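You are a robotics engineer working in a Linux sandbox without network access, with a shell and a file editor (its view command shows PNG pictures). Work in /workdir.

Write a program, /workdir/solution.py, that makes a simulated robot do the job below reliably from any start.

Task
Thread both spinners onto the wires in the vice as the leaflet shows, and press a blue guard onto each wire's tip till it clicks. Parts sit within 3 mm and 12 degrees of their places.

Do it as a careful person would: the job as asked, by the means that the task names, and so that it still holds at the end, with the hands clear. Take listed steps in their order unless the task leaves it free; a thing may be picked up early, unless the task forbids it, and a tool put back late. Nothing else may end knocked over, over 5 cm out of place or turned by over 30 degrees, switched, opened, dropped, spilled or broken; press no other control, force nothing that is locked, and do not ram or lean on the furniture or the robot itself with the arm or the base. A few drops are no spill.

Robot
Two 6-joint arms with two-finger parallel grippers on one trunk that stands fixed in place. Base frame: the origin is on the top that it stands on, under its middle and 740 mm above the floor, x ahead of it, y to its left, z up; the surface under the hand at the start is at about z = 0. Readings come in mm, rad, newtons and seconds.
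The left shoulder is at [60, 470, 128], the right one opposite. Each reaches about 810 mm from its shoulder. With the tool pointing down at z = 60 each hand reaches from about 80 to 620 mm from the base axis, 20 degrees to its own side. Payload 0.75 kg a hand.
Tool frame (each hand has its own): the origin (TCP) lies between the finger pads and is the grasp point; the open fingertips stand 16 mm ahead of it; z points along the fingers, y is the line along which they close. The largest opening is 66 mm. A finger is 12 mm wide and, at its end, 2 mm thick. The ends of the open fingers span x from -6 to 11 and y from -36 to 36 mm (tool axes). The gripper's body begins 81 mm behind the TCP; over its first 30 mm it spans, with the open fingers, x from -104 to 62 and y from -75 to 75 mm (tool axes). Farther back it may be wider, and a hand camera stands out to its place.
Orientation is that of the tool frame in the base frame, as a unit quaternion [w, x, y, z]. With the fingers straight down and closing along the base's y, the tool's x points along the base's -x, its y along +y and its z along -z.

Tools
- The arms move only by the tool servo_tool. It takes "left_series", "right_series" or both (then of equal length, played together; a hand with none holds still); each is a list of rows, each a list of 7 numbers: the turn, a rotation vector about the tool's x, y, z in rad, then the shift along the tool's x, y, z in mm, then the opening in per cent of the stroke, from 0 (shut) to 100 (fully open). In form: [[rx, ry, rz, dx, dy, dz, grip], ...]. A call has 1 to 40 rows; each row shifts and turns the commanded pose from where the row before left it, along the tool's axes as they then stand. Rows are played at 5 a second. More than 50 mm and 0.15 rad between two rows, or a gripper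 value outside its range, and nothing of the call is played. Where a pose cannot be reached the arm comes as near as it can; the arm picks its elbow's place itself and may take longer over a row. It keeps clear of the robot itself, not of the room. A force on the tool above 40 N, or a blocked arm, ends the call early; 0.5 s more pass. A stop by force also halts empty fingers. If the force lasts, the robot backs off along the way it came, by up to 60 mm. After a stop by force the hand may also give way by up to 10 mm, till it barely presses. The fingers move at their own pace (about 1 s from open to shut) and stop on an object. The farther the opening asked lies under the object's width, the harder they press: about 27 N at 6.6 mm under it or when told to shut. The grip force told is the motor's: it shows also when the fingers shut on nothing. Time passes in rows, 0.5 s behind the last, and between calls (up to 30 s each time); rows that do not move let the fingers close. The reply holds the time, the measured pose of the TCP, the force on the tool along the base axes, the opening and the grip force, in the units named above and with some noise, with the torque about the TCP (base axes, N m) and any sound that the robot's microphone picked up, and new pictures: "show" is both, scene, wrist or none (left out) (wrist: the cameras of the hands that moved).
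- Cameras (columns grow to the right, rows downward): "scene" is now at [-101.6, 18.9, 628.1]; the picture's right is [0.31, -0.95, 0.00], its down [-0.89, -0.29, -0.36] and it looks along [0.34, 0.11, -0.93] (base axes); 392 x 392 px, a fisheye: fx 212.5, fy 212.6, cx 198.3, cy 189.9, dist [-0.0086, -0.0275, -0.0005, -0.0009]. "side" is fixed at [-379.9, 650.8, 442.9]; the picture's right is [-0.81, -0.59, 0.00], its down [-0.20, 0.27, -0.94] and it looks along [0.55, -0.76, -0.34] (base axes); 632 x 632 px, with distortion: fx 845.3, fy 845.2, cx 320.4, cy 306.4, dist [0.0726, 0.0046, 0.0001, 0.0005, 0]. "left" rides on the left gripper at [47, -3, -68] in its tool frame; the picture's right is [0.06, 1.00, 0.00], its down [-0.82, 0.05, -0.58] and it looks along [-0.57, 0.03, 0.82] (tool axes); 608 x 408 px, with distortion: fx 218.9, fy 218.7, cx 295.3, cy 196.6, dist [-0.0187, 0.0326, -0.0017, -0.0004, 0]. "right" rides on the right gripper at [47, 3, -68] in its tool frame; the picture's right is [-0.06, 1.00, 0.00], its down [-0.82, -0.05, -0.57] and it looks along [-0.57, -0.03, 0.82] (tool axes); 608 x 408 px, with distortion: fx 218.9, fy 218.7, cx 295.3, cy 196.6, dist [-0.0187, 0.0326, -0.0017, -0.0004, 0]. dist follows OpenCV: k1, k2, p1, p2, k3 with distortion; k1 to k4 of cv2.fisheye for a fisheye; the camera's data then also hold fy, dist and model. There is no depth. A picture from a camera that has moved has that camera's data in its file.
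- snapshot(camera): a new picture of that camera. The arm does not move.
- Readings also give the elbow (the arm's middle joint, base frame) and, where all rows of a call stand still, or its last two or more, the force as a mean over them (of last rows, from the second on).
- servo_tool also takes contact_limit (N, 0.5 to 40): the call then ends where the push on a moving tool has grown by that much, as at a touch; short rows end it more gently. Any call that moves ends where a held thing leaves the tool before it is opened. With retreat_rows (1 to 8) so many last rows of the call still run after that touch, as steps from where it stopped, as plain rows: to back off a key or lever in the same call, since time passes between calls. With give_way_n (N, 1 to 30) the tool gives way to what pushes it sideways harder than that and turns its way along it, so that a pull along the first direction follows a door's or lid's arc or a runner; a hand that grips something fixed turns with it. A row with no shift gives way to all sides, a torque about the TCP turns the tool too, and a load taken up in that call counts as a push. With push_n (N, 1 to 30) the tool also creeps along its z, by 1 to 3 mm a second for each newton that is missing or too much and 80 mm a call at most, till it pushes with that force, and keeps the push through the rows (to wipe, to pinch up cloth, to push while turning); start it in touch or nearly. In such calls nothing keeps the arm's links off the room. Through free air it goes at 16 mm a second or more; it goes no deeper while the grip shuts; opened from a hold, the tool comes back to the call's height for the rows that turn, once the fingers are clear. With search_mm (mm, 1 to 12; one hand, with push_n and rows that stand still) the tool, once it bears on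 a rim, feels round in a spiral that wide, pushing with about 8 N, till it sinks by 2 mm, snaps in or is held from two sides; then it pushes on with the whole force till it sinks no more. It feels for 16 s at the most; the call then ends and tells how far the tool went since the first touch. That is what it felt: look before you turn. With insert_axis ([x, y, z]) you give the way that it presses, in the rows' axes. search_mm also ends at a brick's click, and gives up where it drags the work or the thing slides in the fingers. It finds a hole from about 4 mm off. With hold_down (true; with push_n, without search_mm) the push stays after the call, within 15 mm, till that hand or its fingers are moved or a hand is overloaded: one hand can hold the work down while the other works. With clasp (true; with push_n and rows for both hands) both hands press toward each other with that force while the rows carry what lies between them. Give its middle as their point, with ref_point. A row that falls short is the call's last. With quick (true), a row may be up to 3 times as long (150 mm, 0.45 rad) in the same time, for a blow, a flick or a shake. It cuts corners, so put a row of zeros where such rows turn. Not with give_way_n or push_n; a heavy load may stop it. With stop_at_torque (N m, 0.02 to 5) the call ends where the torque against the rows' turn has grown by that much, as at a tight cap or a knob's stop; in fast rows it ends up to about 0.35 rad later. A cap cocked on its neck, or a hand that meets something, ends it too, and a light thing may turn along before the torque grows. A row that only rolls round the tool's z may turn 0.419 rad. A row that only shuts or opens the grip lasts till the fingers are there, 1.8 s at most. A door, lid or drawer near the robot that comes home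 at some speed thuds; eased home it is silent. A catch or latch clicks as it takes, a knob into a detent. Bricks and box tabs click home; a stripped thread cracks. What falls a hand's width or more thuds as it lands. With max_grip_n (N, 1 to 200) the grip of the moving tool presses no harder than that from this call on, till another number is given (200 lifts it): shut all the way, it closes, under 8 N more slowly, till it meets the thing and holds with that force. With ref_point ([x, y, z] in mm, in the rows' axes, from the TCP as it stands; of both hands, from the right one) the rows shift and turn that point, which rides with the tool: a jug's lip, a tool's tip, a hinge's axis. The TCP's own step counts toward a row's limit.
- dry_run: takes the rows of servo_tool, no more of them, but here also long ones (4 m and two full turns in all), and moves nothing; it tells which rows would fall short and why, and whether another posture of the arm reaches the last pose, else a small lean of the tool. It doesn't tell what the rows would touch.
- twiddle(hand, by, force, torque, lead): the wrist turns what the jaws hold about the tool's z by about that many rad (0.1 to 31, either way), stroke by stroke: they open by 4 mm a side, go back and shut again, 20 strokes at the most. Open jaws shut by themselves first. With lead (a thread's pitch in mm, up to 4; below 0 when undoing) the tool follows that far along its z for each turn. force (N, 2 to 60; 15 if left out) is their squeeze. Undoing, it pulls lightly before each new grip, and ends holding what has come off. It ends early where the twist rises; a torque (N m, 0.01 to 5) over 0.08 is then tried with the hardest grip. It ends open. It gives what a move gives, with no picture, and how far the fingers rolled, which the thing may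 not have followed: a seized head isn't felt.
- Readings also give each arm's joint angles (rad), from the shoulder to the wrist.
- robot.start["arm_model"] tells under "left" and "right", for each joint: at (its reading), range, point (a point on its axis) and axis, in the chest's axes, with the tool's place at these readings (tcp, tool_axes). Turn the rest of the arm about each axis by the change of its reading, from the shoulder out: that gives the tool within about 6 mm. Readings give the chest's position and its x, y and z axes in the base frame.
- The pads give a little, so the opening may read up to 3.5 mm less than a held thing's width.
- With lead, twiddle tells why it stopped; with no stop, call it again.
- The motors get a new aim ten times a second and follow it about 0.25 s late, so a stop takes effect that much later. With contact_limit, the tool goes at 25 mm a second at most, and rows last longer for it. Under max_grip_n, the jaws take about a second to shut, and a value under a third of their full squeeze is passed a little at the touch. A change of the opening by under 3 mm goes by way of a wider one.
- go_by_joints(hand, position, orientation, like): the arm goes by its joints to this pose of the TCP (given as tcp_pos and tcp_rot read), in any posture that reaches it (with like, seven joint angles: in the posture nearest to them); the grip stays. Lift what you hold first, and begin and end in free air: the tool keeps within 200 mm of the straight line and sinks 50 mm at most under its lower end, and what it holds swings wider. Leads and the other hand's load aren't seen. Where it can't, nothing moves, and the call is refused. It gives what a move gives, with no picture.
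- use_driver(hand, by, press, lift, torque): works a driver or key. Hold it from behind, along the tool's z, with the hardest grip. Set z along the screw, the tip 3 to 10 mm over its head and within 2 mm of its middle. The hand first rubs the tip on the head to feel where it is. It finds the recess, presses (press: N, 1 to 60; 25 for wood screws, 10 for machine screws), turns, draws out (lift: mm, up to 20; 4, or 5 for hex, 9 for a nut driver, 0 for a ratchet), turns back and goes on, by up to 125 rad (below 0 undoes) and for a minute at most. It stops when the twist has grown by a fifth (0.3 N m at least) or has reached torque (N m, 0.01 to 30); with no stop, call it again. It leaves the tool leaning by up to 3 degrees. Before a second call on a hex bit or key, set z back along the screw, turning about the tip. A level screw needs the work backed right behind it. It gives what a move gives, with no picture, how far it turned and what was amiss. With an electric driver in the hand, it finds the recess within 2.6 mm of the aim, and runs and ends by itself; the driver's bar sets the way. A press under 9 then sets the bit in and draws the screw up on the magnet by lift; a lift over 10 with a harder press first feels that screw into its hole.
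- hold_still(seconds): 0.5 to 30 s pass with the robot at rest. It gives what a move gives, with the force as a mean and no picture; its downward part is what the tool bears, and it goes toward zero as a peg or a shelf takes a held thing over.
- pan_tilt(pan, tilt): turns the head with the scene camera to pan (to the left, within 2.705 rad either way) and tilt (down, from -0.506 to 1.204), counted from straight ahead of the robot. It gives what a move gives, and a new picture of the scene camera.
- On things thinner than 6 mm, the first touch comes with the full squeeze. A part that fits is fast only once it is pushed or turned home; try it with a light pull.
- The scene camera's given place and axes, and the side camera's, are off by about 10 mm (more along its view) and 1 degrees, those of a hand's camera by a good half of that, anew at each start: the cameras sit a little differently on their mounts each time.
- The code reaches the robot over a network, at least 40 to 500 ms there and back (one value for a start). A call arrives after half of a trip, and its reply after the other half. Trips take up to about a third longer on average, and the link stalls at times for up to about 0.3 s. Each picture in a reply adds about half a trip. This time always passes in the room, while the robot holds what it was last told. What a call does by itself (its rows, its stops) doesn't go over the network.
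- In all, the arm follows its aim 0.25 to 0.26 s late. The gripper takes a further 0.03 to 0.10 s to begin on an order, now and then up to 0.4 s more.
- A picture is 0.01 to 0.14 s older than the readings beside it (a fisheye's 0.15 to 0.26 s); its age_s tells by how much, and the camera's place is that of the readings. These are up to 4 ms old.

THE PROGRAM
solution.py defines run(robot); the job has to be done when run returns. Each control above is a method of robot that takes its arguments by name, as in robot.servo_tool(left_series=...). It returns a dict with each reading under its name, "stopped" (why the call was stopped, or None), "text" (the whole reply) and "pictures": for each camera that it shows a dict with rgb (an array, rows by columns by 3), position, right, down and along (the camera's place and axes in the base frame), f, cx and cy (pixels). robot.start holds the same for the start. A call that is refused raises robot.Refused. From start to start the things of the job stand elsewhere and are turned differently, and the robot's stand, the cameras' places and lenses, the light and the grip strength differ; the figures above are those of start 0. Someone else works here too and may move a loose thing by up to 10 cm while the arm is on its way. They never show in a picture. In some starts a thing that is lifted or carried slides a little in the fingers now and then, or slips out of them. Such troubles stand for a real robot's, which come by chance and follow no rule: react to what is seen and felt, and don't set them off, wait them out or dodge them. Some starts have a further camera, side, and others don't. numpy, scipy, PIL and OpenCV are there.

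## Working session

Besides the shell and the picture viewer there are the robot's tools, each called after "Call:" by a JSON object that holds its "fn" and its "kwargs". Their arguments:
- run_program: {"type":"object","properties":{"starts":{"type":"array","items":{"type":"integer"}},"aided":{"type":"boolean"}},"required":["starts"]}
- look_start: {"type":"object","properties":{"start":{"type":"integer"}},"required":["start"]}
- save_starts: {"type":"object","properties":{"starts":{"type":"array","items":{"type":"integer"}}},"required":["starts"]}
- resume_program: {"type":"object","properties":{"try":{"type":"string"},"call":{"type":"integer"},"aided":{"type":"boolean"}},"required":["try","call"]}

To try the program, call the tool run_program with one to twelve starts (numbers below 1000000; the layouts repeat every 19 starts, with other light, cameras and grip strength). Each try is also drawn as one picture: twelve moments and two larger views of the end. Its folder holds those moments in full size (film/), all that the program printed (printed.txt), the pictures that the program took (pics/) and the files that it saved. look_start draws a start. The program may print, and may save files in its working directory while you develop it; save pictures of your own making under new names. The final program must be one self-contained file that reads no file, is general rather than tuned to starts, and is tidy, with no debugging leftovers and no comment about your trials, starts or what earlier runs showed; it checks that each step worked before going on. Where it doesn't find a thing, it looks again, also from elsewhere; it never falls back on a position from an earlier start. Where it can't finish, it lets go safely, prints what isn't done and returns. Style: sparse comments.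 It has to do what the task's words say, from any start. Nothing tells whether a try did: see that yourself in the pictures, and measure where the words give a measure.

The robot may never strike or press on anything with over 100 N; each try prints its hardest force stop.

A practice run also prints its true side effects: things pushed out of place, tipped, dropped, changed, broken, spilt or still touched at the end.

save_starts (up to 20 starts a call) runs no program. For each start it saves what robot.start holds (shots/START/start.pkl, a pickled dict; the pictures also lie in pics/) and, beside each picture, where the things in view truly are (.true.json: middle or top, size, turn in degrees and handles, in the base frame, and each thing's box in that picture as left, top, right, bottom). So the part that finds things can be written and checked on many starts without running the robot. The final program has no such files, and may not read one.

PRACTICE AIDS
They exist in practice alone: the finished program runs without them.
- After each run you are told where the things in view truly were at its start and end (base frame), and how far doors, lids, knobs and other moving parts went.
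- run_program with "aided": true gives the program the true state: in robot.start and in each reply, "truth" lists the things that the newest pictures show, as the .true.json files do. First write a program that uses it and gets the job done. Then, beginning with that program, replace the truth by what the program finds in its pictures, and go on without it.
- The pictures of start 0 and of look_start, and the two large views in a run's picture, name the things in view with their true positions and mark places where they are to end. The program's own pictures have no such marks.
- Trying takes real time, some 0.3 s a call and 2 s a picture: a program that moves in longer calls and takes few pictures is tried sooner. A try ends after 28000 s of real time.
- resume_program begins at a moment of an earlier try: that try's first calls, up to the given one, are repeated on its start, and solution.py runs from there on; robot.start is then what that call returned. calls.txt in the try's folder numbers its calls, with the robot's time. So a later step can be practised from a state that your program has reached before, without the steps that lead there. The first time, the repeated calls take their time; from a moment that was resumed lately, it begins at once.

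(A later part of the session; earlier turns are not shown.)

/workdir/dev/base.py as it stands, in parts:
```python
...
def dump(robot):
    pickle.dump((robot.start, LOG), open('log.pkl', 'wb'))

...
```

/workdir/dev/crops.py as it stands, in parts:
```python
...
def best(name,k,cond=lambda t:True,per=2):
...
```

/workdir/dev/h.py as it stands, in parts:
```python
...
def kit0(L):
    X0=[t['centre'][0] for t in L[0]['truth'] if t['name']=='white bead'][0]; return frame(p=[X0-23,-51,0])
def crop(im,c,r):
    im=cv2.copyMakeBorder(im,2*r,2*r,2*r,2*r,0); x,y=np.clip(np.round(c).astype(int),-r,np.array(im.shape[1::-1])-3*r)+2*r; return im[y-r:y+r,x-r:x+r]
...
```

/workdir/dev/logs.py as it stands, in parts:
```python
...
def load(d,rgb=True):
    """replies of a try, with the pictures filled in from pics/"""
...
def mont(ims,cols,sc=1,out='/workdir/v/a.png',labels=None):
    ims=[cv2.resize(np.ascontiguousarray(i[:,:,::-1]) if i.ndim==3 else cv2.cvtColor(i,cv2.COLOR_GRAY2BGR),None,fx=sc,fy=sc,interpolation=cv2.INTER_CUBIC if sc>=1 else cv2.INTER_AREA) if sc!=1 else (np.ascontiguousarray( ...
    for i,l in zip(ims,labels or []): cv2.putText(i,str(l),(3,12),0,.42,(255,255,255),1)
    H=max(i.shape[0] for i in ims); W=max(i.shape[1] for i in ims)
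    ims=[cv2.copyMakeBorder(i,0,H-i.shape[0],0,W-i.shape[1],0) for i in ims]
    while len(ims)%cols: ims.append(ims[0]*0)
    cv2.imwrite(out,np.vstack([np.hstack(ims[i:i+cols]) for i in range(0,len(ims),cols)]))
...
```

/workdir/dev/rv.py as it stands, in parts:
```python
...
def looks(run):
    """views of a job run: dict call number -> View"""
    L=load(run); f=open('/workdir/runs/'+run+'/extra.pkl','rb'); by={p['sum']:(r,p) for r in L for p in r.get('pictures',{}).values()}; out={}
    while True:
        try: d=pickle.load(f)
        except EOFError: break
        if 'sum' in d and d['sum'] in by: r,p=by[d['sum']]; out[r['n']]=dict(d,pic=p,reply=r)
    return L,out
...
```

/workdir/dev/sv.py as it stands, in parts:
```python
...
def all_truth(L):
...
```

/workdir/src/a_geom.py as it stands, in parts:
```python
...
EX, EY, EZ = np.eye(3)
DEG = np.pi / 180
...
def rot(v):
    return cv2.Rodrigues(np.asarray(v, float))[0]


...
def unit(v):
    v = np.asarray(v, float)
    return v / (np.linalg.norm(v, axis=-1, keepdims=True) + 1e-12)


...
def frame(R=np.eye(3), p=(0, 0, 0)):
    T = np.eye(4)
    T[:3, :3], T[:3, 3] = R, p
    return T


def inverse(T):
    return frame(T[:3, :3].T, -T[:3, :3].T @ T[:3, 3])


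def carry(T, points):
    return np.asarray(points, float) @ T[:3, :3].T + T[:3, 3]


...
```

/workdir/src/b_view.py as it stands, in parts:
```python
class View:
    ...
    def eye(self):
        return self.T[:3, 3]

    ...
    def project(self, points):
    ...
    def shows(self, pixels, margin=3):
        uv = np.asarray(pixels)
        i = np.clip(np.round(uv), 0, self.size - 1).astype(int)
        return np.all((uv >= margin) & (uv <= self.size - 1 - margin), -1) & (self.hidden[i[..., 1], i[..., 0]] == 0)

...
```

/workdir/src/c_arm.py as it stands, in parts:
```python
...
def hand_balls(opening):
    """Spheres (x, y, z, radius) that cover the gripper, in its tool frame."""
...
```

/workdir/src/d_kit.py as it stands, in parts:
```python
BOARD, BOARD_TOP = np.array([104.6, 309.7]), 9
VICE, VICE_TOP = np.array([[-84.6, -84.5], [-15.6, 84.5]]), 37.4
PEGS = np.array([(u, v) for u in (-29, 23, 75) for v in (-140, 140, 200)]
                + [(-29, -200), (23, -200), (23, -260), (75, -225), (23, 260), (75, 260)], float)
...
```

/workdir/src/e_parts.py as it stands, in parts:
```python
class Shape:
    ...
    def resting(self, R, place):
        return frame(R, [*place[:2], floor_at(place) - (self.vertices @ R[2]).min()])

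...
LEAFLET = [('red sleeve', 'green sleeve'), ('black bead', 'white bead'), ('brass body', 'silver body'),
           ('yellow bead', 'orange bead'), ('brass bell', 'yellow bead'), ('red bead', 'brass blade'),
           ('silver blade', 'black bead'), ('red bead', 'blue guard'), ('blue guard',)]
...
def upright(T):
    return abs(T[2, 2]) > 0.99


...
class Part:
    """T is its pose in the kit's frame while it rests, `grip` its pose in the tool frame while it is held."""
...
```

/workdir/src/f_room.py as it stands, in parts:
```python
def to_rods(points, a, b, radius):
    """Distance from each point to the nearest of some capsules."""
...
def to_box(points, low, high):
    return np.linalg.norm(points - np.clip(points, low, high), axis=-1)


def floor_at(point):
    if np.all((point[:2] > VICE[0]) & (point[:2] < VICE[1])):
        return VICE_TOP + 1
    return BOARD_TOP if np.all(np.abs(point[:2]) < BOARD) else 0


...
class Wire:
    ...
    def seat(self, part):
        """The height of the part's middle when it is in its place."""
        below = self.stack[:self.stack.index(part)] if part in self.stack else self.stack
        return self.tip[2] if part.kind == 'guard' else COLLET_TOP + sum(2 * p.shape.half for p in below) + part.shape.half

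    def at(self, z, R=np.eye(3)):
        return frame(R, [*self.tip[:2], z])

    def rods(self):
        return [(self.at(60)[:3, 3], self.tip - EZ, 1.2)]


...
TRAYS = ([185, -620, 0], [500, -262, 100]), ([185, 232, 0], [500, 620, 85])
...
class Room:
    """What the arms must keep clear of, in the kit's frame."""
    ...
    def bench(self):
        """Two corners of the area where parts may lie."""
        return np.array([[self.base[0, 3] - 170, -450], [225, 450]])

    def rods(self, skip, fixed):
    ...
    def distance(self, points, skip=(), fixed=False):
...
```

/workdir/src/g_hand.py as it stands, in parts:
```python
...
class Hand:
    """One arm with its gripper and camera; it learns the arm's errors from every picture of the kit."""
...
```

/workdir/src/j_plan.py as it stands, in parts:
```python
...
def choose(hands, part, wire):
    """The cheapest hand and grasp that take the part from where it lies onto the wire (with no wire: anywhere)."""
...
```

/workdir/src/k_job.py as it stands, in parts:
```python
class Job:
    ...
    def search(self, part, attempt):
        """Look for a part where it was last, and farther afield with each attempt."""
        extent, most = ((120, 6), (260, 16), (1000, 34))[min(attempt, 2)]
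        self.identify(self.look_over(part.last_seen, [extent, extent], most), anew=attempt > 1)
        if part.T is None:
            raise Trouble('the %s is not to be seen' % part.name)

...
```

View /workdir/v/a.png

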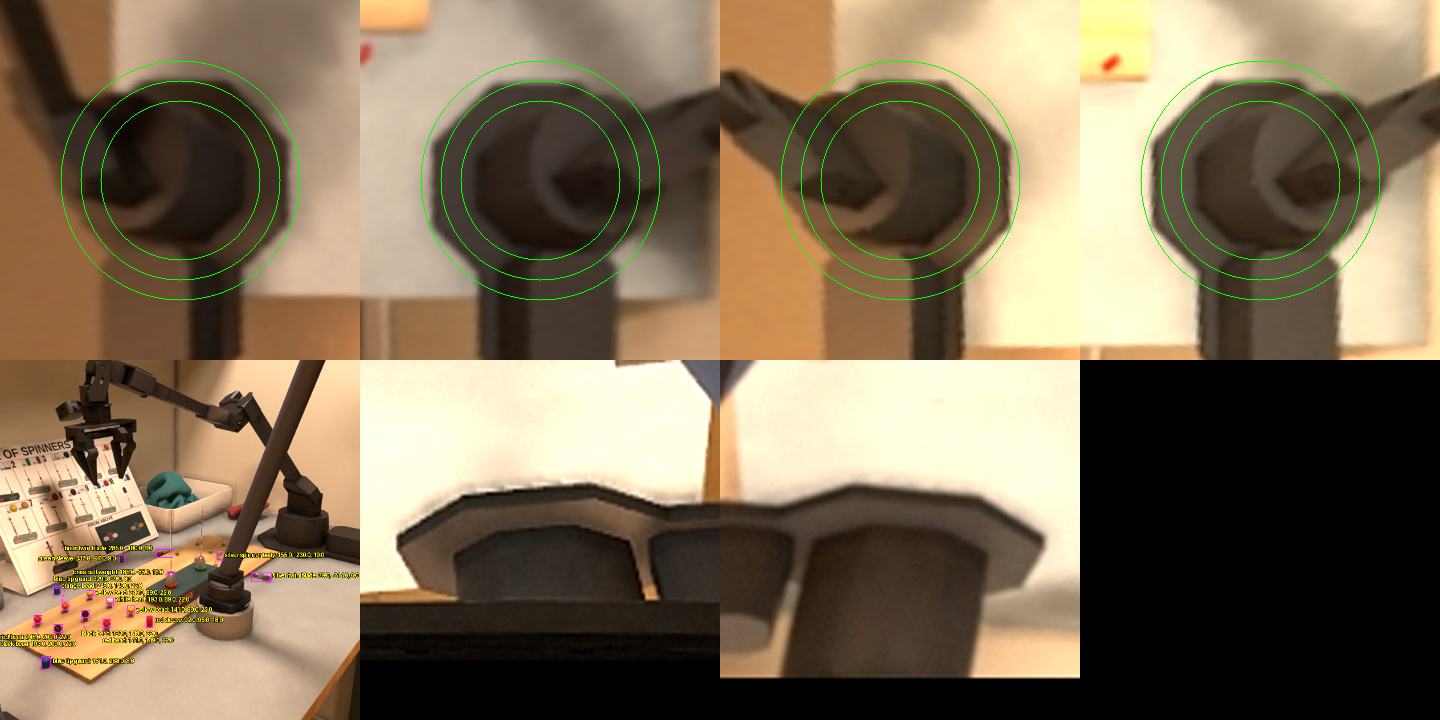

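```bash
cd /workdir; export OMP_NUM_THREADS=1 OPENBLAS_NUM_THREADS=1; cat > dev/dry3.py <<'E'
from dev.h import *
import re,collections
D=[d for s in (416,408,300) for d in pickle.load(open('runs/035_start%d/dry.pkl'%s,'rb'))]
c=collections.Counter(); S=[]
for name,mast,op,poses,text in D:
    m=re.search(r'\(row (\d+): ([^;]*); short by ([\d.]+)',text)
    why=m.group(2)[:34] if m else text[:22]
    c[mast,op,why]+=1
    if m and 'body' in why and int(m.group(1))>2:
        n=int(m.group(1))-1; T=poses[n].copy(); T[:3,3]+=unit(poses[n-1][:3,3]-T[:3,3])*float(m.group(3)); 
        S.append((name,mast,op,T,float(m.group(3)),poses[-1]))
    elif not m and 'every' in text: S.append((name,mast,op,None,0,poses[-1]))
if __name__=='__main__':
    for k in sorted(c): print(k,c[k])
    print(collections.Counter(s[4] for s in S))
    room=Room(np.eye(4),[]); R=room.rods((),True); R=[r[len(PEGS)*2+2:-2] for r in R]
    for mast in (0,1):
        for op in (20,66):
            d=[];w=[]
            for n,m,o,T,_,_ in S:
                if m==mast and o==op and T is not None:
                    B=hand_balls(op); f=to_rods(carry(T,B[:,:3]),*R)-B[:,3]-3*(B[:,3]>15); d.append(f.min()); w.append(int(f.argmin()))
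            print(mast,op,len(d),'my clearance at robot boundary',np.percentile(d,[0,3,10,50,90,97,100]))
            d=np.array(d);w=np.array(w); w=np.where(w>=22,w-14,w)
            for i in sorted(set(w)): print('   ball',hand_balls(op)[i],(w==i).sum(),np.percentile(d[w==i],[0,50,100]))
E
python3 -m dev.dry3
```

```text
(0, 20, 'every row is in reach') 10
(0, 20, 'joint 6 at its end (1 is at the sh') 6
(0, 20, "the arm would meet the robot's bod") 374
(0, 66, 'every row is in reach') 2
(0, 66, 'joint 6 at its end (1 is at the sh') 5
(0, 66, "the arm would meet the robot's bod") 143
(1, 20, 'every row is in reach') 31
(1, 20, 'joint 6 at its end (1 is at the sh') 49
(1, 20, "the arm would meet the robot's bod") 310
(1, 66, 'every row is in reach') 14
(1, 66, 'joint 6 at its end (1 is at the sh') 16
(1, 66, "the arm would meet the robot's bod") 120
Counter({0: 57})Traceback (most recent call last):
  File "<frozen runpy>", line 203, in _run_module_as_main
  File "<frozen runpy>", line 88, in _run_code
  File "/workdir/dev/dry3.py", line 23, in <module>
    print(mast,op,len(d),'my clearance at robot boundary',np.percentile(d,[0,3,10,50,90,97,100]))
                                                          ~~~~~~~~~~~~~^^^^^^^^^^^^^^^^^^^^^^^^^
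    return _quantile_unchecked(
        a, q, axis, out, overwrite_input, method, keepdims, weights)
    return _ureduce(a,
                    func=_quantile_ureduce_func,
    ...<5 lines>...
                    overwrite_input=overwrite_input,
                    method=method)
    r = func(a, **kwargs)
    result = _quantile(arr,
                       quantiles=q,
    ...<2 lines>...
                       out=out,
                       weights=wgt)
    slices_having_nans = np.isnan(arr[-1, ...])
                                  ~~~^^^^^^^^^
IndexError: index -1 is out of bounds for axis 0 with size 0
```

```bash
cd /workdir; export OMP_NUM_THREADS=1 OPENBLAS_NUM_THREADS=1; python3 - <<'E'
from dev.dry3 import *
for d in D[:6]: print(d[-1][-230:])
E
sed -i "s/'body' in why/'bod' in why/" dev/dry3.py; python3 -m dev.dry3 | tail -45
```

```text
right hand would fall short: row 27, 28, 29, 30, 31, 32, 33, 34, 35, 36, 37, 38, 39, 40 (row 27: the arm would meet the robot's body; short by 6.0 mm and 0.0 rad; no clear posture reaches the last pose from here)
right hand would fall short: row 33, 34, 35, 36, 37, 38, 39, 40 (row 33: the arm would meet the robot's body; short by 5.0 mm and 0.0 rad; no clear posture reaches the last pose from here)
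hand would fall short: row 21, 22, 23, 24, 25, 26, 27, 28, 29, 30, 31, 32, 33, 34, 35, 36, 37, 38, 39, 40 (row 21: the arm would meet the robot's body; short by 7.0 mm and 0.0 rad; no clear posture reaches the last pose from here)
right hand would fall short: row 29, 30, 31, 32, 33, 34, 35, 36, 37, 38, 39, 40 (row 29: the arm would meet the robot's body; short by 6.0 mm and 0.0 rad; no clear posture reaches the last pose from here)
right hand would fall short: row 23, 24, 25, 26, 27, 28, 29, 30, 31, 32, 33, 34, 35, 36, 37, 38, 39, 40 (row 23: the arm would meet the robot's body; short by 6.0 mm and 0.0 rad; no clear posture reaches the last pose from here)
, 17, 18, 19, 20, 21, 22, 23, 24, 25, 26, 27, 28, 29, 30, 31, 32, 33, 34, 35, 36, 37, 38, 39, 40 (row 1: joint 6 at its end (1 is at the shoulder); short by 127.0 mm and 0.593 rad; no clear posture reaches the last pose from here)
0 20 374 my clearance at robot boundary [-42.99 -35.43 -30.12 -16.18  -6.88  -3.33  13.52]
   ball [ -85.    0. -113.   32.] 5 [-31.18 -22.11  -9.55]
   ball [ 52.   0. -80.  17.] 51 [-35.93 -21.79 -10.06]
   ball [  0. -62. -90.  21.] 3 [-42.99 -34.98 -28.33]
   ball [  0.  -11.3  13.2   2. ] 19 [-38.02 -12.08  -3.32]
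   ball [  3.3 -11.3  13.2   2. ] 3 [-35.31 -27.71  -4.85]
   ball [  6.6 -11.3  13.2   2. ] 163 [-38.6  -15.15   1.42]
   ball [ -0.5 -13.    7.    4. ] 1 [-16.06 -16.06 -16.06]
   ball [  6.5 -13.    7.    4. ] 25 [-37.33 -13.51  -3.84]
   ball [  7.  -15.   -1.    5.5] 2 [-20.45 -16.07 -11.68]
   ball [  0. -24. -30.  19.] 28 [-27.91 -15.79  -4.85]
   ball [  0. -32. -50.  27.] 74 [-36.14 -17.37  13.52]
0 66 143 my clearance at robot boundary [-42.61 -35.7  -31.08 -15.7   -7.05  -3.16  -0.2 ]
   ball [ 52.   0. -80.  17.] 27 [-42.61 -23.89  -8.5 ]
   ball [  0.  -34.3  13.2   2. ] 10 [-40.22  -9.4   -2.61]
   ball [  6.6 -34.3  13.2   2. ] 57 [-34.92 -13.72  -0.2 ]
   ball [  6.5 -36.    7.    4. ] 8 [-22.79 -15.23 -10.05]
   ball [  7.  -38.   -1.    5.5] 1 [-10.85 -10.85 -10.85]
   ball [  0. -47. -30.  19.] 14 [-25.96 -14.52  -4.62]
   ball [  0. -55. -50.  27.] 26 [-34.49 -14.16  -1.9 ]
1 20 310 my clearance at robot boundary [-19.3  -16.03 -11.77  -2.64   1.87   4.2    7.61]
   ball [ -85.    0. -113.   32.] 23 [-19.3   -5.76   1.86]
   ball [ 52.   0. -80.  17.] 43 [-18.48 -11.36  -1.45]
   ball [  0. -62. -90.  21.] 13 [-12.4   -7.04   0.36]
   ball [  0.  -11.3  13.2   2. ] 27 [-7.45  0.34  4.78]
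   ball [  3.3 -11.3  13.2   2. ] 1 [-3.2 -3.2 -3.2]
   ball [  6.6 -11.3  13.2   2. ] 120 [-15.17  -1.87   6.86]
   ball [ -0.5 -13.    7.    4. ] 2 [-1.78 -0.99 -0.2 ]
   ball [  6.5 -13.    7.    4. ] 10 [-3.16  0.06  1.61]
   ball [ -2.5 -15.   -1.    5.5] 3 [0.13 2.23 2.71]
   ball [  7.  -15.   -1.    5.5] 3 [-0.14  2.29  2.91]
   ball [ -5. -18. -12.   8.] 2 [0.95 1.36 1.77]
   ball [  0. -24. -30.  19.] 40 [-10.67  -1.26   1.43]
   ball [  0. -32. -50.  27.] 23 [-14.53  -4.38   7.61]
1 66 120 my clearance at robot boundary [-18.18 -15.97 -11.17  -0.75   2.88   4.45   6.84]
   ball [ -85.    0. -113.   32.] 9 [-11.16  -8.31   3.44]
   ball [ 52.   0. -80.  17.] 18 [-18.18  -7.53   0.69]
   ball [  0.  -34.3  13.2   2. ] 13 [-13.1    1.84   5.56]
   ball [  6.6 -34.3  13.2   2. ] 35 [-17.97   0.61   6.84]
   ball [ -0.5 -36.    7.    4. ] 1 [2.4 2.4 2.4]
   ball [  6.5 -36.    7.    4. ] 9 [-5.65  1.78  4.33]
   ball [  7.  -38.   -1.    5.5] 5 [-2.64  2.63  4.61]
   ball [ -5. -41. -12.   8.] 1 [1.34 1.34 1.34]
   ball [  0. -47. -30.  19.] 9 [-9.45 -2.81  2.19]
   ball [  0. -55. -50.  27.] 20 [-16.81  -7.45   3.  ]
```

```bash
cd /workdir; export OMP_NUM_THREADS=1 OPENBLAS_NUM_THREADS=1; cat > dev/dry4.py <<'E'
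from dev.dry3 import *
from scipy.optimize import least_squares
A=[(n,o,T) for n,m,o,T,_,_ in S if m==0 and T is not None]
P=np.array([(carry(T,hand_balls(o)[:,:3])-[60,-470 if n=='right' else 470,0])*[1,1 if n=='right' else -1,1] for n,o,T in A]); ra=hand_balls(20)[:,3]
ok=(P[...,2]-ra).min(1)>-8; P=P[ok]; print(len(P))
def cyl(P,R,h): return np.hypot(np.maximum(np.hypot(P[...,0],P[...,1])-R,0),np.maximum(P[...,2]-h,0))
def sbox(P,x,y,h): q=np.abs(P)-[x,y,h]; return np.linalg.norm(np.maximum(q,0),axis=-1)+np.minimum(q.max(-1),0)
M={'sphere':(lambda p:np.linalg.norm(P-[p[2],0,p[1]],axis=-1)-p[0],[110,30,0]),
 'cyl':(lambda p:cyl(P,p[0],p[1])-p[2],[80,50,20]),
 '2cyl':(lambda p:np.minimum(cyl(P,p[0],p[1]),cyl(P,p[2],p[3]))-p[4],[100,5,65,70,10]),
 'box':(lambda p:sbox(P,*p[:3])-p[3],[90,90,60,10]),
 'caps':(lambda p:to_rods(P,np.array([[p[0],-p[4],p[2]]]),np.array([[p[1],p[4],p[2]]]),p[3]),[-20,20,30,100,5]),
 'cone':(lambda p:np.maximum((np.hypot(P[...,0],P[...,1])-p[0])*np.cos(p[1])+P[...,2]*np.sin(p[1]),P[...,2]-p[2]),[115,.4,90])}
if __name__=='__main__':
  for k,(f,p0) in M.items():
    r=least_squares(lambda p:(f(p[:-1])-ra-p[-1]*(ra>15)).min(1),p0+[0],loss='soft_l1',f_scale=2)
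    print(k,r.x,np.percentile(r.fun,[0,3,10,50,90,97,100]))
  im=np.full((700,1400,3),255,np.uint8)
  tips=P[:,[10,11,12,24,25,26]]; i=np.hypot(tips[...,0],tips[...,1]).argmin(1); t=tips[np.arange(len(P)),i]
  bulk=(np.hypot(P[...,0],P[...,1])-ra)[:,ra>15].min(1)
  for p,b in zip(t,bulk):
    r=np.hypot(*p[:2]); c=(255,0,0) if b>r+5 else (170,170,170)
    cv2.circle(im,(int(r*3.5),int(650-p[2]*3.5)),3,c,-1)
    if p[2]<25: cv2.circle(im,(int(1050+p[0]*2.5),int(500-p[1]*2.5)),3,c,-1)
  for r in range(20,200,20): cv2.putText(im,str(r),(int(r*3.5),690),0,.4,(0,0,0)); cv2.putText(im,str(r),(2,int(650-r*3.5)),0,.4,(0,0,0))
  for r in (80,100,120): cv2.circle(im,(1050,500),int(r*2.5),(0,160,0))
  mont([im],1)
E
python3 -m dev.dry4
```

```text
482
sphere [114.4   43.84  -0.75 -10.82] [-29.09 -22.96 -10.73   0.08   8.34  12.32  39.63]
cyl [175.99 137.16  -8.   -35.11] [-0.  -0.  -0.  -0.  -0.  -0.   2.5]
2cyl [123.06 146.26 160.05 114.25  -8.   -24.38] [-0.  -0.  -0.  -0.  -0.  -0.   2.5]
box [36.12 32.01 49.18 70.75 -1.82] [-21.4  -16.05 -11.27  -0.04   8.74  13.76  32.61]
caps [-10.49   5.57  44.47 110.31  -1.9  -10.21] [-29.7  -22.99 -10.78  -0.08   8.    12.44  35.64]
cone [106.75  -0.08  99.82  -9.35] [-18.24 -12.52  -8.43   0.04   6.82   9.57  41.61]
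```

View /workdir/v/a.png

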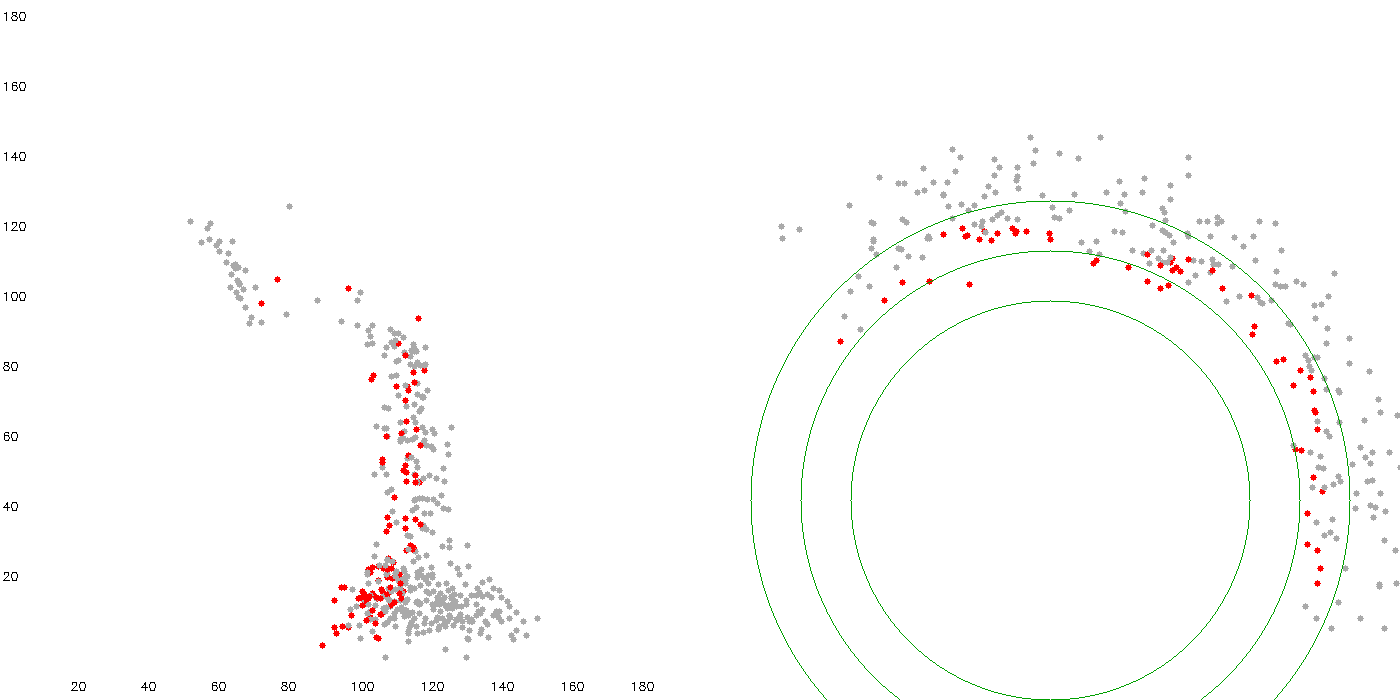

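```bash
cd /workdir; export OMP_NUM_THREADS=1 OPENBLAS_NUM_THREADS=1; cat > dev/dry5.py <<'E'
from dev.dry4 import *
def scyl(P,R,lo,hi):
    q=np.stack([np.hypot(P[...,0],P[...,1])-R,np.maximum(P[...,2]-hi,lo-P[...,2])],-1); return np.linalg.norm(np.maximum(q,0),axis=-1)+np.minimum(q.max(-1),0)
def both(P,p): return np.maximum(scyl(P,p[0],-50,p[1])-p[2],np.linalg.norm(P-[0,0,p[3]],axis=-1)-p[4])
low=P[:,10,2]<88; Q=P[low]
idx=np.r_[0:20,8:20]
for k,f,p0 in (('cyl',lambda p:scyl(Q,p[0],p[1],p[2])-p[3],[100,20,75,10]),('box',lambda p:sbox(Q,*p[:3])-p[3],[90,90,60,10]),('cyl&sphere',lambda p:both(Q,p),[100,80,10,40,115]),
   ('box&sphere',lambda p:np.maximum(sbox(Q,p[0],p[0],p[1])-p[2],np.linalg.norm(Q-[0,0,p[3]],axis=-1)-p[4]),[100,80,10,40,115])):
    r=least_squares(lambda p:(f(p[:-1])-ra-p[-1]*(ra>15)).min(1),p0+[0],loss='soft_l1',f_scale=2)
    print(k,r.x,np.percentile(r.fun,[0,3,10,50,90,97,100]))
    n=len(p0)
    r=least_squares(lambda p:np.r_[(f(p[:n])-ra-p[n:][idx]).min(1),p[n:]/5],np.r_[r.x[:n],np.zeros(20)],loss='soft_l1',f_scale=2)
    print('  ',r.x[:n],np.percentile(r.fun[:-20],[0,3,10,50,90,97,100]),r.x[n:].round())
E
python3 -m dev.dry5
```

```text
482
cyl [86.25 46.73 71.48 29.62 -9.17] [-20.3  -11.89  -7.43   0.24   5.23   8.21  40.49]Traceback (most recent call last):
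  File "<frozen runpy>", line 203, in _run_module_as_main
  File "<frozen runpy>", line 88, in _run_code
  File "/workdir/dev/dry5.py", line 12, in <module>
    r=least_squares(lambda p:np.r_[(f(p[:n])-ra-p[n:][idx]).min(1),p[n:]/5],np.r_[r.x[:n],np.zeros(20)],loss='soft_l1',f_scale=2)
    return func(*args, **kwargs)
    vector_fun = VectorFunction(
        fun_wrapped,
    ...<6 lines>...
        workers=workers
    )
    self._update_fun()
    ~~~~~~~~~~~~~~~~^^
    self.f = self.fun_wrapped(xp_copy(self.x))
             ~~~~~~~~~~~~~~~~^^^^^^^^^^^^^^^^^
    return np.atleast_1d(self.fun(x))
                         ~~~~~~~~^^^
    return self.f(x, *self.args, **self.kwargs)
           ~~~~~~^^^^^^^^^^^^^^^^^^^^^^^^^^^^^^
  File "/workdir/dev/dry5.py", line 12, in <lambda>
    r=least_squares(lambda p:np.r_[(f(p[:n])-ra-p[n:][idx]).min(1),p[n:]/5],np.r_[r.x[:n],np.zeros(20)],loss='soft_l1',f_scale=2)
                                    ~~~~~~~~~~~^~~~~~~~~~~
ValueError: operands could not be broadcast together with shapes (443,36) (32,) 
```

```bash
cd /workdir; export OMP_NUM_THREADS=1 OPENBLAS_NUM_THREADS=1; sed -i 's/np.r_\[0:20,8:20\]/np.r_[0:22,8:22]/; s/np.zeros(20)/np.zeros(22)/; s/fun\[:-20\]/fun[:-22]/' dev/dry5.py; python3 -m dev.dry5
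```

```text
482
cyl [86.25 46.73 71.48 29.62 -9.17] [-20.3  -11.89  -7.43   0.24   5.23   8.21  40.49]
   [158.02  -0.17 114.97 -43.39] [-12.86  -9.28  -5.97  -0.04   4.89   7.02  30.11] [  0.   0.   0.  -5.   4.  -0.  -0.   0.   0.   3.   7.  -0.  -0.   1.  -3.   3.   4.  -3.   1. -12. -20.   4.]
box [ 24.18  20.12  58.03  85.62 -10.16] [-23.65 -14.36  -9.53   0.06   8.05  12.28  34.57]
   [19.23 15.62 65.58 84.98] [-19.99 -14.49  -8.7    0.07   6.79   9.11  35.9 ] [  0.   0.  -0. -14. -15.   0.  -0.  -0.  -0. -10.   5.   0.   4.  -0.   4.  -0.   7.  -0.   1.   6.   2.   0.]
cyl&sphere [121.1  -85.83 186.46  61.84 115.63 -10.31] [-18.69 -10.86  -7.77   0.13   5.72   8.97  42.03]
   [ 133.62 -281.16  362.8    65.43  112.18] [-16.56  -8.98  -6.26   0.05   5.02   7.94  35.4 ] [  0.  -0.   0.   3.   7.  -0.   0.   0.  -0.  11.   4.  -0.   4.   0. -10.   5.  -3.   2.   5. -10. -28.  -6.]
box&sphere [ 90.84  79.28  19.51  66.59 117.56  -8.63] [-21.91 -12.07  -7.77   0.27   5.16   7.79  41.05]
   [126.47  97.52 -20.14  69.92 113.58] [-20.21  -9.21  -5.61   0.08   4.82   7.11  28.53] [  0.   0.  -0.  -3.  12.   0.  -0.   0.  -0.  11.   6.   7.   4.  -0.  -3.   0. -15.   5.   5.  -8. -18.  -6.]
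```

```bash
cd /workdir; export OMP_NUM_THREADS=1 OPENBLAS_NUM_THREADS=1; cat dev/sv.py; ls data | head -50; python3 - <<'E'
from dev.mc import *
print(len(best)); k=list(best)[0]; print(k,best[k])
L=load('035_start408',False)
for t in L[0]['truth'][:3]+L[0]['truth'][16:]: print(t)
import collections
have=collections.defaultdict(list)
for d in sorted(glob.glob('runs/0*/log.pkl')):
    if os.path.getsize(d)>5e5: have[int(d.split('start')[1].split('/')[0])%19].append(d.split('/')[1])
print({k:v[-1] for k,v in sorted(have.items())})
E
```

```text
from dev.h import *
SS=(0,1,2,3,4,5,6,8,9,12,13,14,16,18)
def runname(s): return ('009' if s in (0,3,4,6) else '010')+'_start%d'%s
def survey_views(s):
    run=runname(s); L=load(run); S=pickle.load(open('/workdir/runs/'+run+'/views.pkl','rb'))
    rs=[r for r in L if r.get('pictures') and r['name']=='servo_tool'][-len(S):]
    out=[]
    for r,(T,tool,_) in zip(rs,S):
        name=list(r['pictures'])[0]
        v=View(first(r),T); v.tool=tool; v.hand=name; v.truth=r.get('truth')
        for side in (-1,1):
            for P in finger(side,r[name+'_width']): v.paint(v.hidden,carry(tool,P),2)
        out.append(v)
    return L,out
def all_truth(L):
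    K=inverse(kit0(L)); seen={}
    for r in L:
        for t in r.get('truth') or []:
            if 'centre' not in t: continue
            p=carry(K,t['centre']); key=t['name']
            if key.endswith('bead') or 'guard' in key: key+=str(np.round(p[:2]/30).astype(int))
            seen[key]=dict(t,p=p)
    return list(seen.values())
beadf.pkl
beadg.pkl
beadp.pkl
beads.pkl
c12
c13
c14
c16
c3
c4
c8
c9
claims.pkl
found0.pkl
found1.pkl
found12.pkl
found13.pkl
found14.pkl
found16.pkl
found18.pkl
found2.pkl
found3.pkl
found4.pkl
found5.pkl
found6.pkl
found8.pkl
found9.pkl
held.pkl
heldb.pkl
heldg.pkl
keep
layouts.pkl
mc2.pkl
metal.pkl
mounts.pkl
poses.pkl
s0
s1
s12
s13
s14
s16
s18
s2
s3
s4
s5
s6
s8
s9
19
0 (np.float64(170.0), {'red sleeve': array([-78., 146.,  18.]), 'brass bell weight': array([ 15., -34.,  16.]), 'silver twin blade': array([-131., -163.,    6.]), 'green sleeve': array([167., -46.,   9.]), 'silver spinner body': array([ -15., -179.,   19.]), 'brass twin blade': array([ 115., -139.,    6.]), 'blue tip guard[-1 11]': array([-19., 320.,   8.]), 'blue tip guard[5 5]': array([159., 150.,   8.]), 'brass spinner body': array([ -80., -137.,   22.])})
{'name': 'red sleeve', 'centre': [191.0, -297.0, 5.0], 'size': [10.0, 10.0, 18.0], 'yaw': 68.0, 'tilt': 90, 'foot_top_z': [-2.0, 12.0]}
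{'name': 'black bead', 'centre': [343.0, 149.0, 22.0], 'size': [13.0, 13.0, 10.0], 'yaw': -90.0, 'tilt': 0, 'foot_top_z': [17.0, 27.0]}
{'name': 'brass spinner body', 'centre': [439.0, -368.0, 13.0], 'size': [14.0, 14.0, 26.0], 'yaw': -53.0, 'tilt': 0, 'foot_top_z': [0.0, 26.0]}
{0: '027_start228', 1: '027_start229', 2: '027_start230', 3: '026_start212', 4: '026_start213', 5: '024_start157', 6: '030_start329', 7: '024_start159', 8: '030_start331', 9: '032_start408', 10: '024_start162', 11: '022_start125', 12: '030_start335', 13: '030_start336', 14: '030_start337', 15: '032_start319', 16: '027_start225', 17: '027_start226', 18: '032_start303'}
```

```bash
cd /workdir; export OMP_NUM_THREADS=1 OPENBLAS_NUM_THREADS=1; cat > dev/mklay.py <<'E'
from dev.mc import *
import collections
out={}; other=collections.defaultdict(set)
for d in sorted(glob.glob('runs/0[123]*/log.pkl')):
    if os.path.getsize(d)<5e5: continue
    k=int(d.split('start')[1].split('/')[0])%19
    L=load(d.split('/')[1],False)
    if 'truth' not in L[0]: continue
    T=all_truth(L[:25])
    out.setdefault(k,(kit0(L)[0,3],{}))
    for t in T:
        n=t['name']
        if any(w in n for w in ('bead','guard','sleeve','body','blade','bell')): out[k][1][n+(str(np.round(t['p'][:2]/30)) if 'bead' in n or 'guard' in n else '')]=t
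        else: other[n].add((k,tuple(t['p'].round()),tuple(t.get('size',())),t.get('yaw')))
pickle.dump(out,open('data/layouts2.pkl','wb'))
print({k:len(v[1]) for k,v in out.items()})
for n,v in other.items(): print(n,[(a[0],*map(int,a[1]),*map(int,a[2]),a[3]) for a in sorted(v)][:8])
E
python3 -m dev.mklay
```

```text
{0: 17, 1: 17, 2: 16, 3: 16, 5: 17, 4: 17, 6: 17, 8: 16, 9: 17, 13: 17, 14: 16, 7: 16, 10: 17, 11: 16, 12: 17, 15: 17, 16: 16, 17: 17, 18: 16}
red sock [(1, 100, -519, 24, None), (1, 117, 514, 22, None), (4, 100, -519, 24, None), (6, 117, 514, 22, None), (13, 100, -519, 24, None)]
spinner leaflet [(1, 304, -20, 133, 420, 193, 265, -92.0), (1, 304, -19, 133, 420, 193, 265, -92.0), (6, 301, -9, 133, 420, 193, 265, -91.0)]
twin wire vice [(6, -50, 0, 101, 170, 70, 183, -90.0), (13, -50, 0, 101, 170, 70, 183, -90.0)]
```

```bash
cd /workdir; export OMP_NUM_THREADS=1 OPENBLAS_NUM_THREADS=1; cat > dev/mc5.py <<'E'
"""a loose part of a real layout is moved by 50..100 mm: can it be spotted and taken?"""
from dev.mc import *
LAY=pickle.load(open('/workdir/data/layouts2.pkl','rb'))
SHORT={'brass spinner body':'brass body','silver spinner body':'silver body','brass bell weight':'brass bell','silver twin blade':'silver blade','brass twin blade':'brass blade','blue tip guard':'blue guard'}
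def octagon(B):
    d=np.c_[B[:,0]-60,abs(B[:,1])-470]; return np.max([d@[np.cos(a),np.sin(a)] for a in np.arange(8)*np.pi/4],0)-102
def case(seed):
    rng=np.random.default_rng(seed); X,things=LAY[seed%19]; things=list(things.values())
    base=frame(p=[-X,51,0]); parts=[Part(n) for step in LEAFLET for n in step]
    room=Room(base,parts); room.leaflet=np.array([rng.uniform(185,205),0])
    hands=[Hand(R0(L0),n,room) for n in ('right','left')]; hands[0].other,hands[1].other=hands[::-1]
    for h in hands: h.q=h.aim=h.rest
    for p in parts:
        i=next((i for i,t in enumerate(things) if SHORT.get(t['name'],t['name'])==p.name),None)
        if i is None: continue
        t=things.pop(i); lying=t.get('tilt',0)>45 and not p.shape.wings
        p.T=frame(p=t['p']) if p.kind=='bead' else p.shape.resting(rot(EZ*t['yaw']*DEG)@rot(EY*lying*(1.75 if p.shape.polar else np.pi/2)),t['p'])
    i=rng.choice([i for i,p in enumerate(parts) if p.kind!='bead' and p.T is not None]); p=parts[i]
    for j,o in enumerate(parts[:i]): w=room.wires[j%2]; o.T=w.at(w.seat(o),rot(EZ*np.pi/2)); w.stack.append(o)
    for _ in range(3000):
        T=frame(p=rot(EZ*rng.uniform(0,6.3))@EX*rng.uniform(50,100))@p.T; V=carry(T,p.shape.vertices); B=carry(inverse(base),V)
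        if {floor_at(v) for v in V}!={floor_at(p.T[:3,3])}: continue
        gaps={'vice':to_box(V[:,:2],*VICE).min(),'peg':np.linalg.norm(V[:,None,:2]-PEGS,axis=2).min()-4.5,'plate':octagon(B).min(),'mast':np.linalg.norm(B[:,:2],axis=1).min()-47,
          'board':to_box(V[:,:2],-BOARD,BOARD).min() or 99,'front':B[:,0].min()+60,'leaflet':room.leaflet[0]+2-V[:,0].max() if -230<T[1,3]<200 else 99,
          'tray':197-V[:,0].max() if not -230<T[1,3]<200 else 99,'rag':min(to_box(V[:,:2],[60,-600],[140,-475]).min(),to_box(V[:,:2],[75,470],[160,600]).min()),
          'part':min([np.linalg.norm(V[::5,None,:2]-carry(o.T,o.shape.vertices)[::5,:2],axis=2).min() for o in parts[i+1:] if o.T is not None]+[99])}
        near=min(gaps,key=gaps.get)
        if gaps[near]>2: p.T=T; return X,room,hands,p,room.wires[i%2],near,gaps[near]
def spotted(room,p):
    u,v=p.T[:2,3]; lo=room.bench()[0]-10
    if hasattr(room,'may_lie'): return lo[0]<u<230 and lo[1]<v<-lo[1] and room.may_lie(np.array([[u,v,11.]]))[0]
    return lo[0]<u<230 and lo[1]<v<460 and (u<room.leaflet[0]-7 or abs(v+12)>245) and room.distance(np.array([[u,v,23.]]),fixed=True)[0]>4
def one(seed):
    c=case(seed)
    if c is None: return None
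    X,room,hands,p,wire,near,g=c
    direct=choose(hands,p,wire)[0] is not None
    return seed,int(X),p.name,upright(p.T),p.T[:2,3].round(),near,round(g),spotted(room,p),direct,direct or choose(hands,p,None)[0] is not None
if __name__=='__main__':
    from multiprocessing import Pool
    res=[r for r in Pool(2).map(one,range(int(sys.argv[1]),int(sys.argv[2])),4) if r]
    pickle.dump(res,open('/workdir/data/mc5.pkl','wb'))
    print(len(res),'spotted',sum(r[-3] for r in res),'direct',sum(r[-2] for r in res),'any',sum(r[-1] for r in res))
    for r in res:
        if not (r[-3] and r[-1]): print(*r)
E
time python3 -m dev.mc5 0 760
```

```text
760 spotted 748 direct 737 any 748
17 220 red sleeve True [ -54. -359.] plate 11 False False False
81 270 red sleeve True [ 187. -164.] leaflet 4 False True True
90 220 red sleeve True [ -86. -327.] plate 10 False False False
214 270 silver body True [ 188. -281.] tray 2 False False False
235 220 blue guard True [181. 276.] tray 10 False False False
330 220 green sleeve True [-167.   75.] mast 6 True False False
356 220 red sleeve True [ -60. -364.] plate 3 False False False
432 220 red sleeve True [ -77. -327.] board 12 False False False
464 220 brass body False [ 180. -332.] tray 8 True False False
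599 220 blue guard True [ -39. -411.] plate 13 False False False
677 170 blue guard True [179. -91.] leaflet 3 False True True
698 220 red sleeve True [ -49. -361.] plate 12 False False False
729 220 blue guard True [185. 250.] tray 6 False False False
758 220 green sleeve True [-125. -295.] board 15 False False False
real	1m40.418s
user	3m10.848s
sys	0m4.743s
```

```bash
cd /workdir; export OMP_NUM_THREADS=1 OPENBLAS_NUM_THREADS=1; ls data data/s1 data/s1/img | head -90 | tr '\n' ' '; cat dev/mksv.py; cat > dev/pt.py <<'E'
from dev.rv import *
ims=[]
for run in ('035_start408','035_start300','035_start416'):
    L,D=looks(run)
    for side,box in zip(('right','left'),TRAYS):
        lo,hi=np.array(box,float); c=np.array([190,-340 if side=='right' else 320,30.])
        cand=[]
        for k,d in D.items():
            v=mk(d)
            if (c-v.eye)@v.T[:3,2]>50 and v.shows(v.project(c[None]),10)[0]: cand.append((np.linalg.norm(c-v.eye),k,v))
        if not cand: continue
        v=min(cand,key=lambda c:c[0])[2]; im=np.clip(v.rgb*1.4,0,255).astype(np.uint8)
        e=hi[1] if side=='right' else lo[1]; f=lo[1] if side=='right' else hi[1]
        for a,b in (([185,e,0],[185,f,0]),([185,e,hi[2]],[185,f,hi[2]]),([185,e,0],[185,e,hi[2]]),([185,e,hi[2]],[400,e,hi[2]])):
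            for p in v.project(np.linspace(a,b,50)): cv2.circle(im,tuple(np.round(p).astype(int).tolist()),0,(0,255,0),-1)
        ims.append(crop(im,v.project(c[None])[0],120))
mont(ims,3,2)
E
python3 -m dev.pt
```

```text
data: beadf.pkl beadg.pkl beadp.pkl beads.pkl c12 c13 c14 c16 c3 c4 c8 c9 claims.pkl found0.pkl found1.pkl found12.pkl found13.pkl found14.pkl found16.pkl found18.pkl found2.pkl found3.pkl found4.pkl found5.pkl found6.pkl found8.pkl found9.pkl held.pkl heldb.pkl heldg.pkl keep layouts.pkl layouts2.pkl mc2.pkl mc5.pkl metal.pkl mounts.pkl poses.pkl s0 s1 s12 s13 s14 s16 s18 s2 s3 s4 s5 s6 s8 s9 state surveys.pkl th3.pkl views.pkl  data/s1: img log.pkl views.pkl  data/s1/img: 000_left.json 000_left.png 000_right.json 000_right.png 000_scene.json 000_scene.png 000_side.json 000_side.png 001_scene.json 001_scene.png 008_right.json 008_right.png 010_right.json 010_right.png 013_right.json 013_right.png 016_left.json 016_left.png 018_left.json 018_left.png 021_left.json 021_left.png 022_right.json 022_right.png 023_right.json 023_right.png """data/surveys.pkl: for every run the survey views (light form) and the truth at that time"""
from dev.ti import *
import dev.sv as sv
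def job(run):
    L,D=looks(run); K=inverse(kit0(L)); notes=open('runs/%s/notes.txt'%run).read()
    end=int(re.search(r'^(\d+) t\d+ found',notes,re.M).group(1)); cal=[int(x) for x in re.findall(r'^(\d+) t\d+ calibrated',notes,re.M)]
    ns=[n for n in sorted(D) if n<=end]; ns=[n for n in ns if n>max(cal)] if cal else ns[6:]
    return dict(K=K,views=[{k:D[n][k] for k in('pic','T','tool','width')} for n in ns],truth=uniq(truths(L,K,0,end+1)))
def uniq(tr):
    out=[]
    for t in tr:
        if not any(o['name']==t['name'] and np.linalg.norm(o['p']-t['p'])<15 for o in out): out.append(t)
    return out
def old(s):
    run=sv.runname(s); L=load(run); S=pickle.load(open('/workdir/runs/'+run+'/views.pkl','rb')); K=inverse(kit0(L))
    rs=[r for r in L if r.get('pictures') and r['name']=='servo_tool'][-len(S):]; V=[]
    for r,(T,tool,_) in zip(rs,S):
        name=list(r['pictures'])[0]; V.append(dict(pic=r['pictures'][name],T=T,tool=tool,width=r[name+'_width']))
    return dict(K=K,views=V,truth=uniq(truths(L,K,0,len(L))))
if __name__=='__main__':
    f='data/surveys.pkl'; S=pickle.load(open(f,'rb')) if os.path.exists(f) else {sv.runname(s):old(s) for s in sv.SS}
    for d in sorted(glob.glob('runs/*/notes.txt')):
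        run=d.split('/')[1]
        if int(run[:3])>=18 and run not in S and ' found ' in open(d).read() and load(run,False)[0].get('truth'): S[run]=job(run)
    pickle.dump(S,open(f,'wb')); print(len(S))
```

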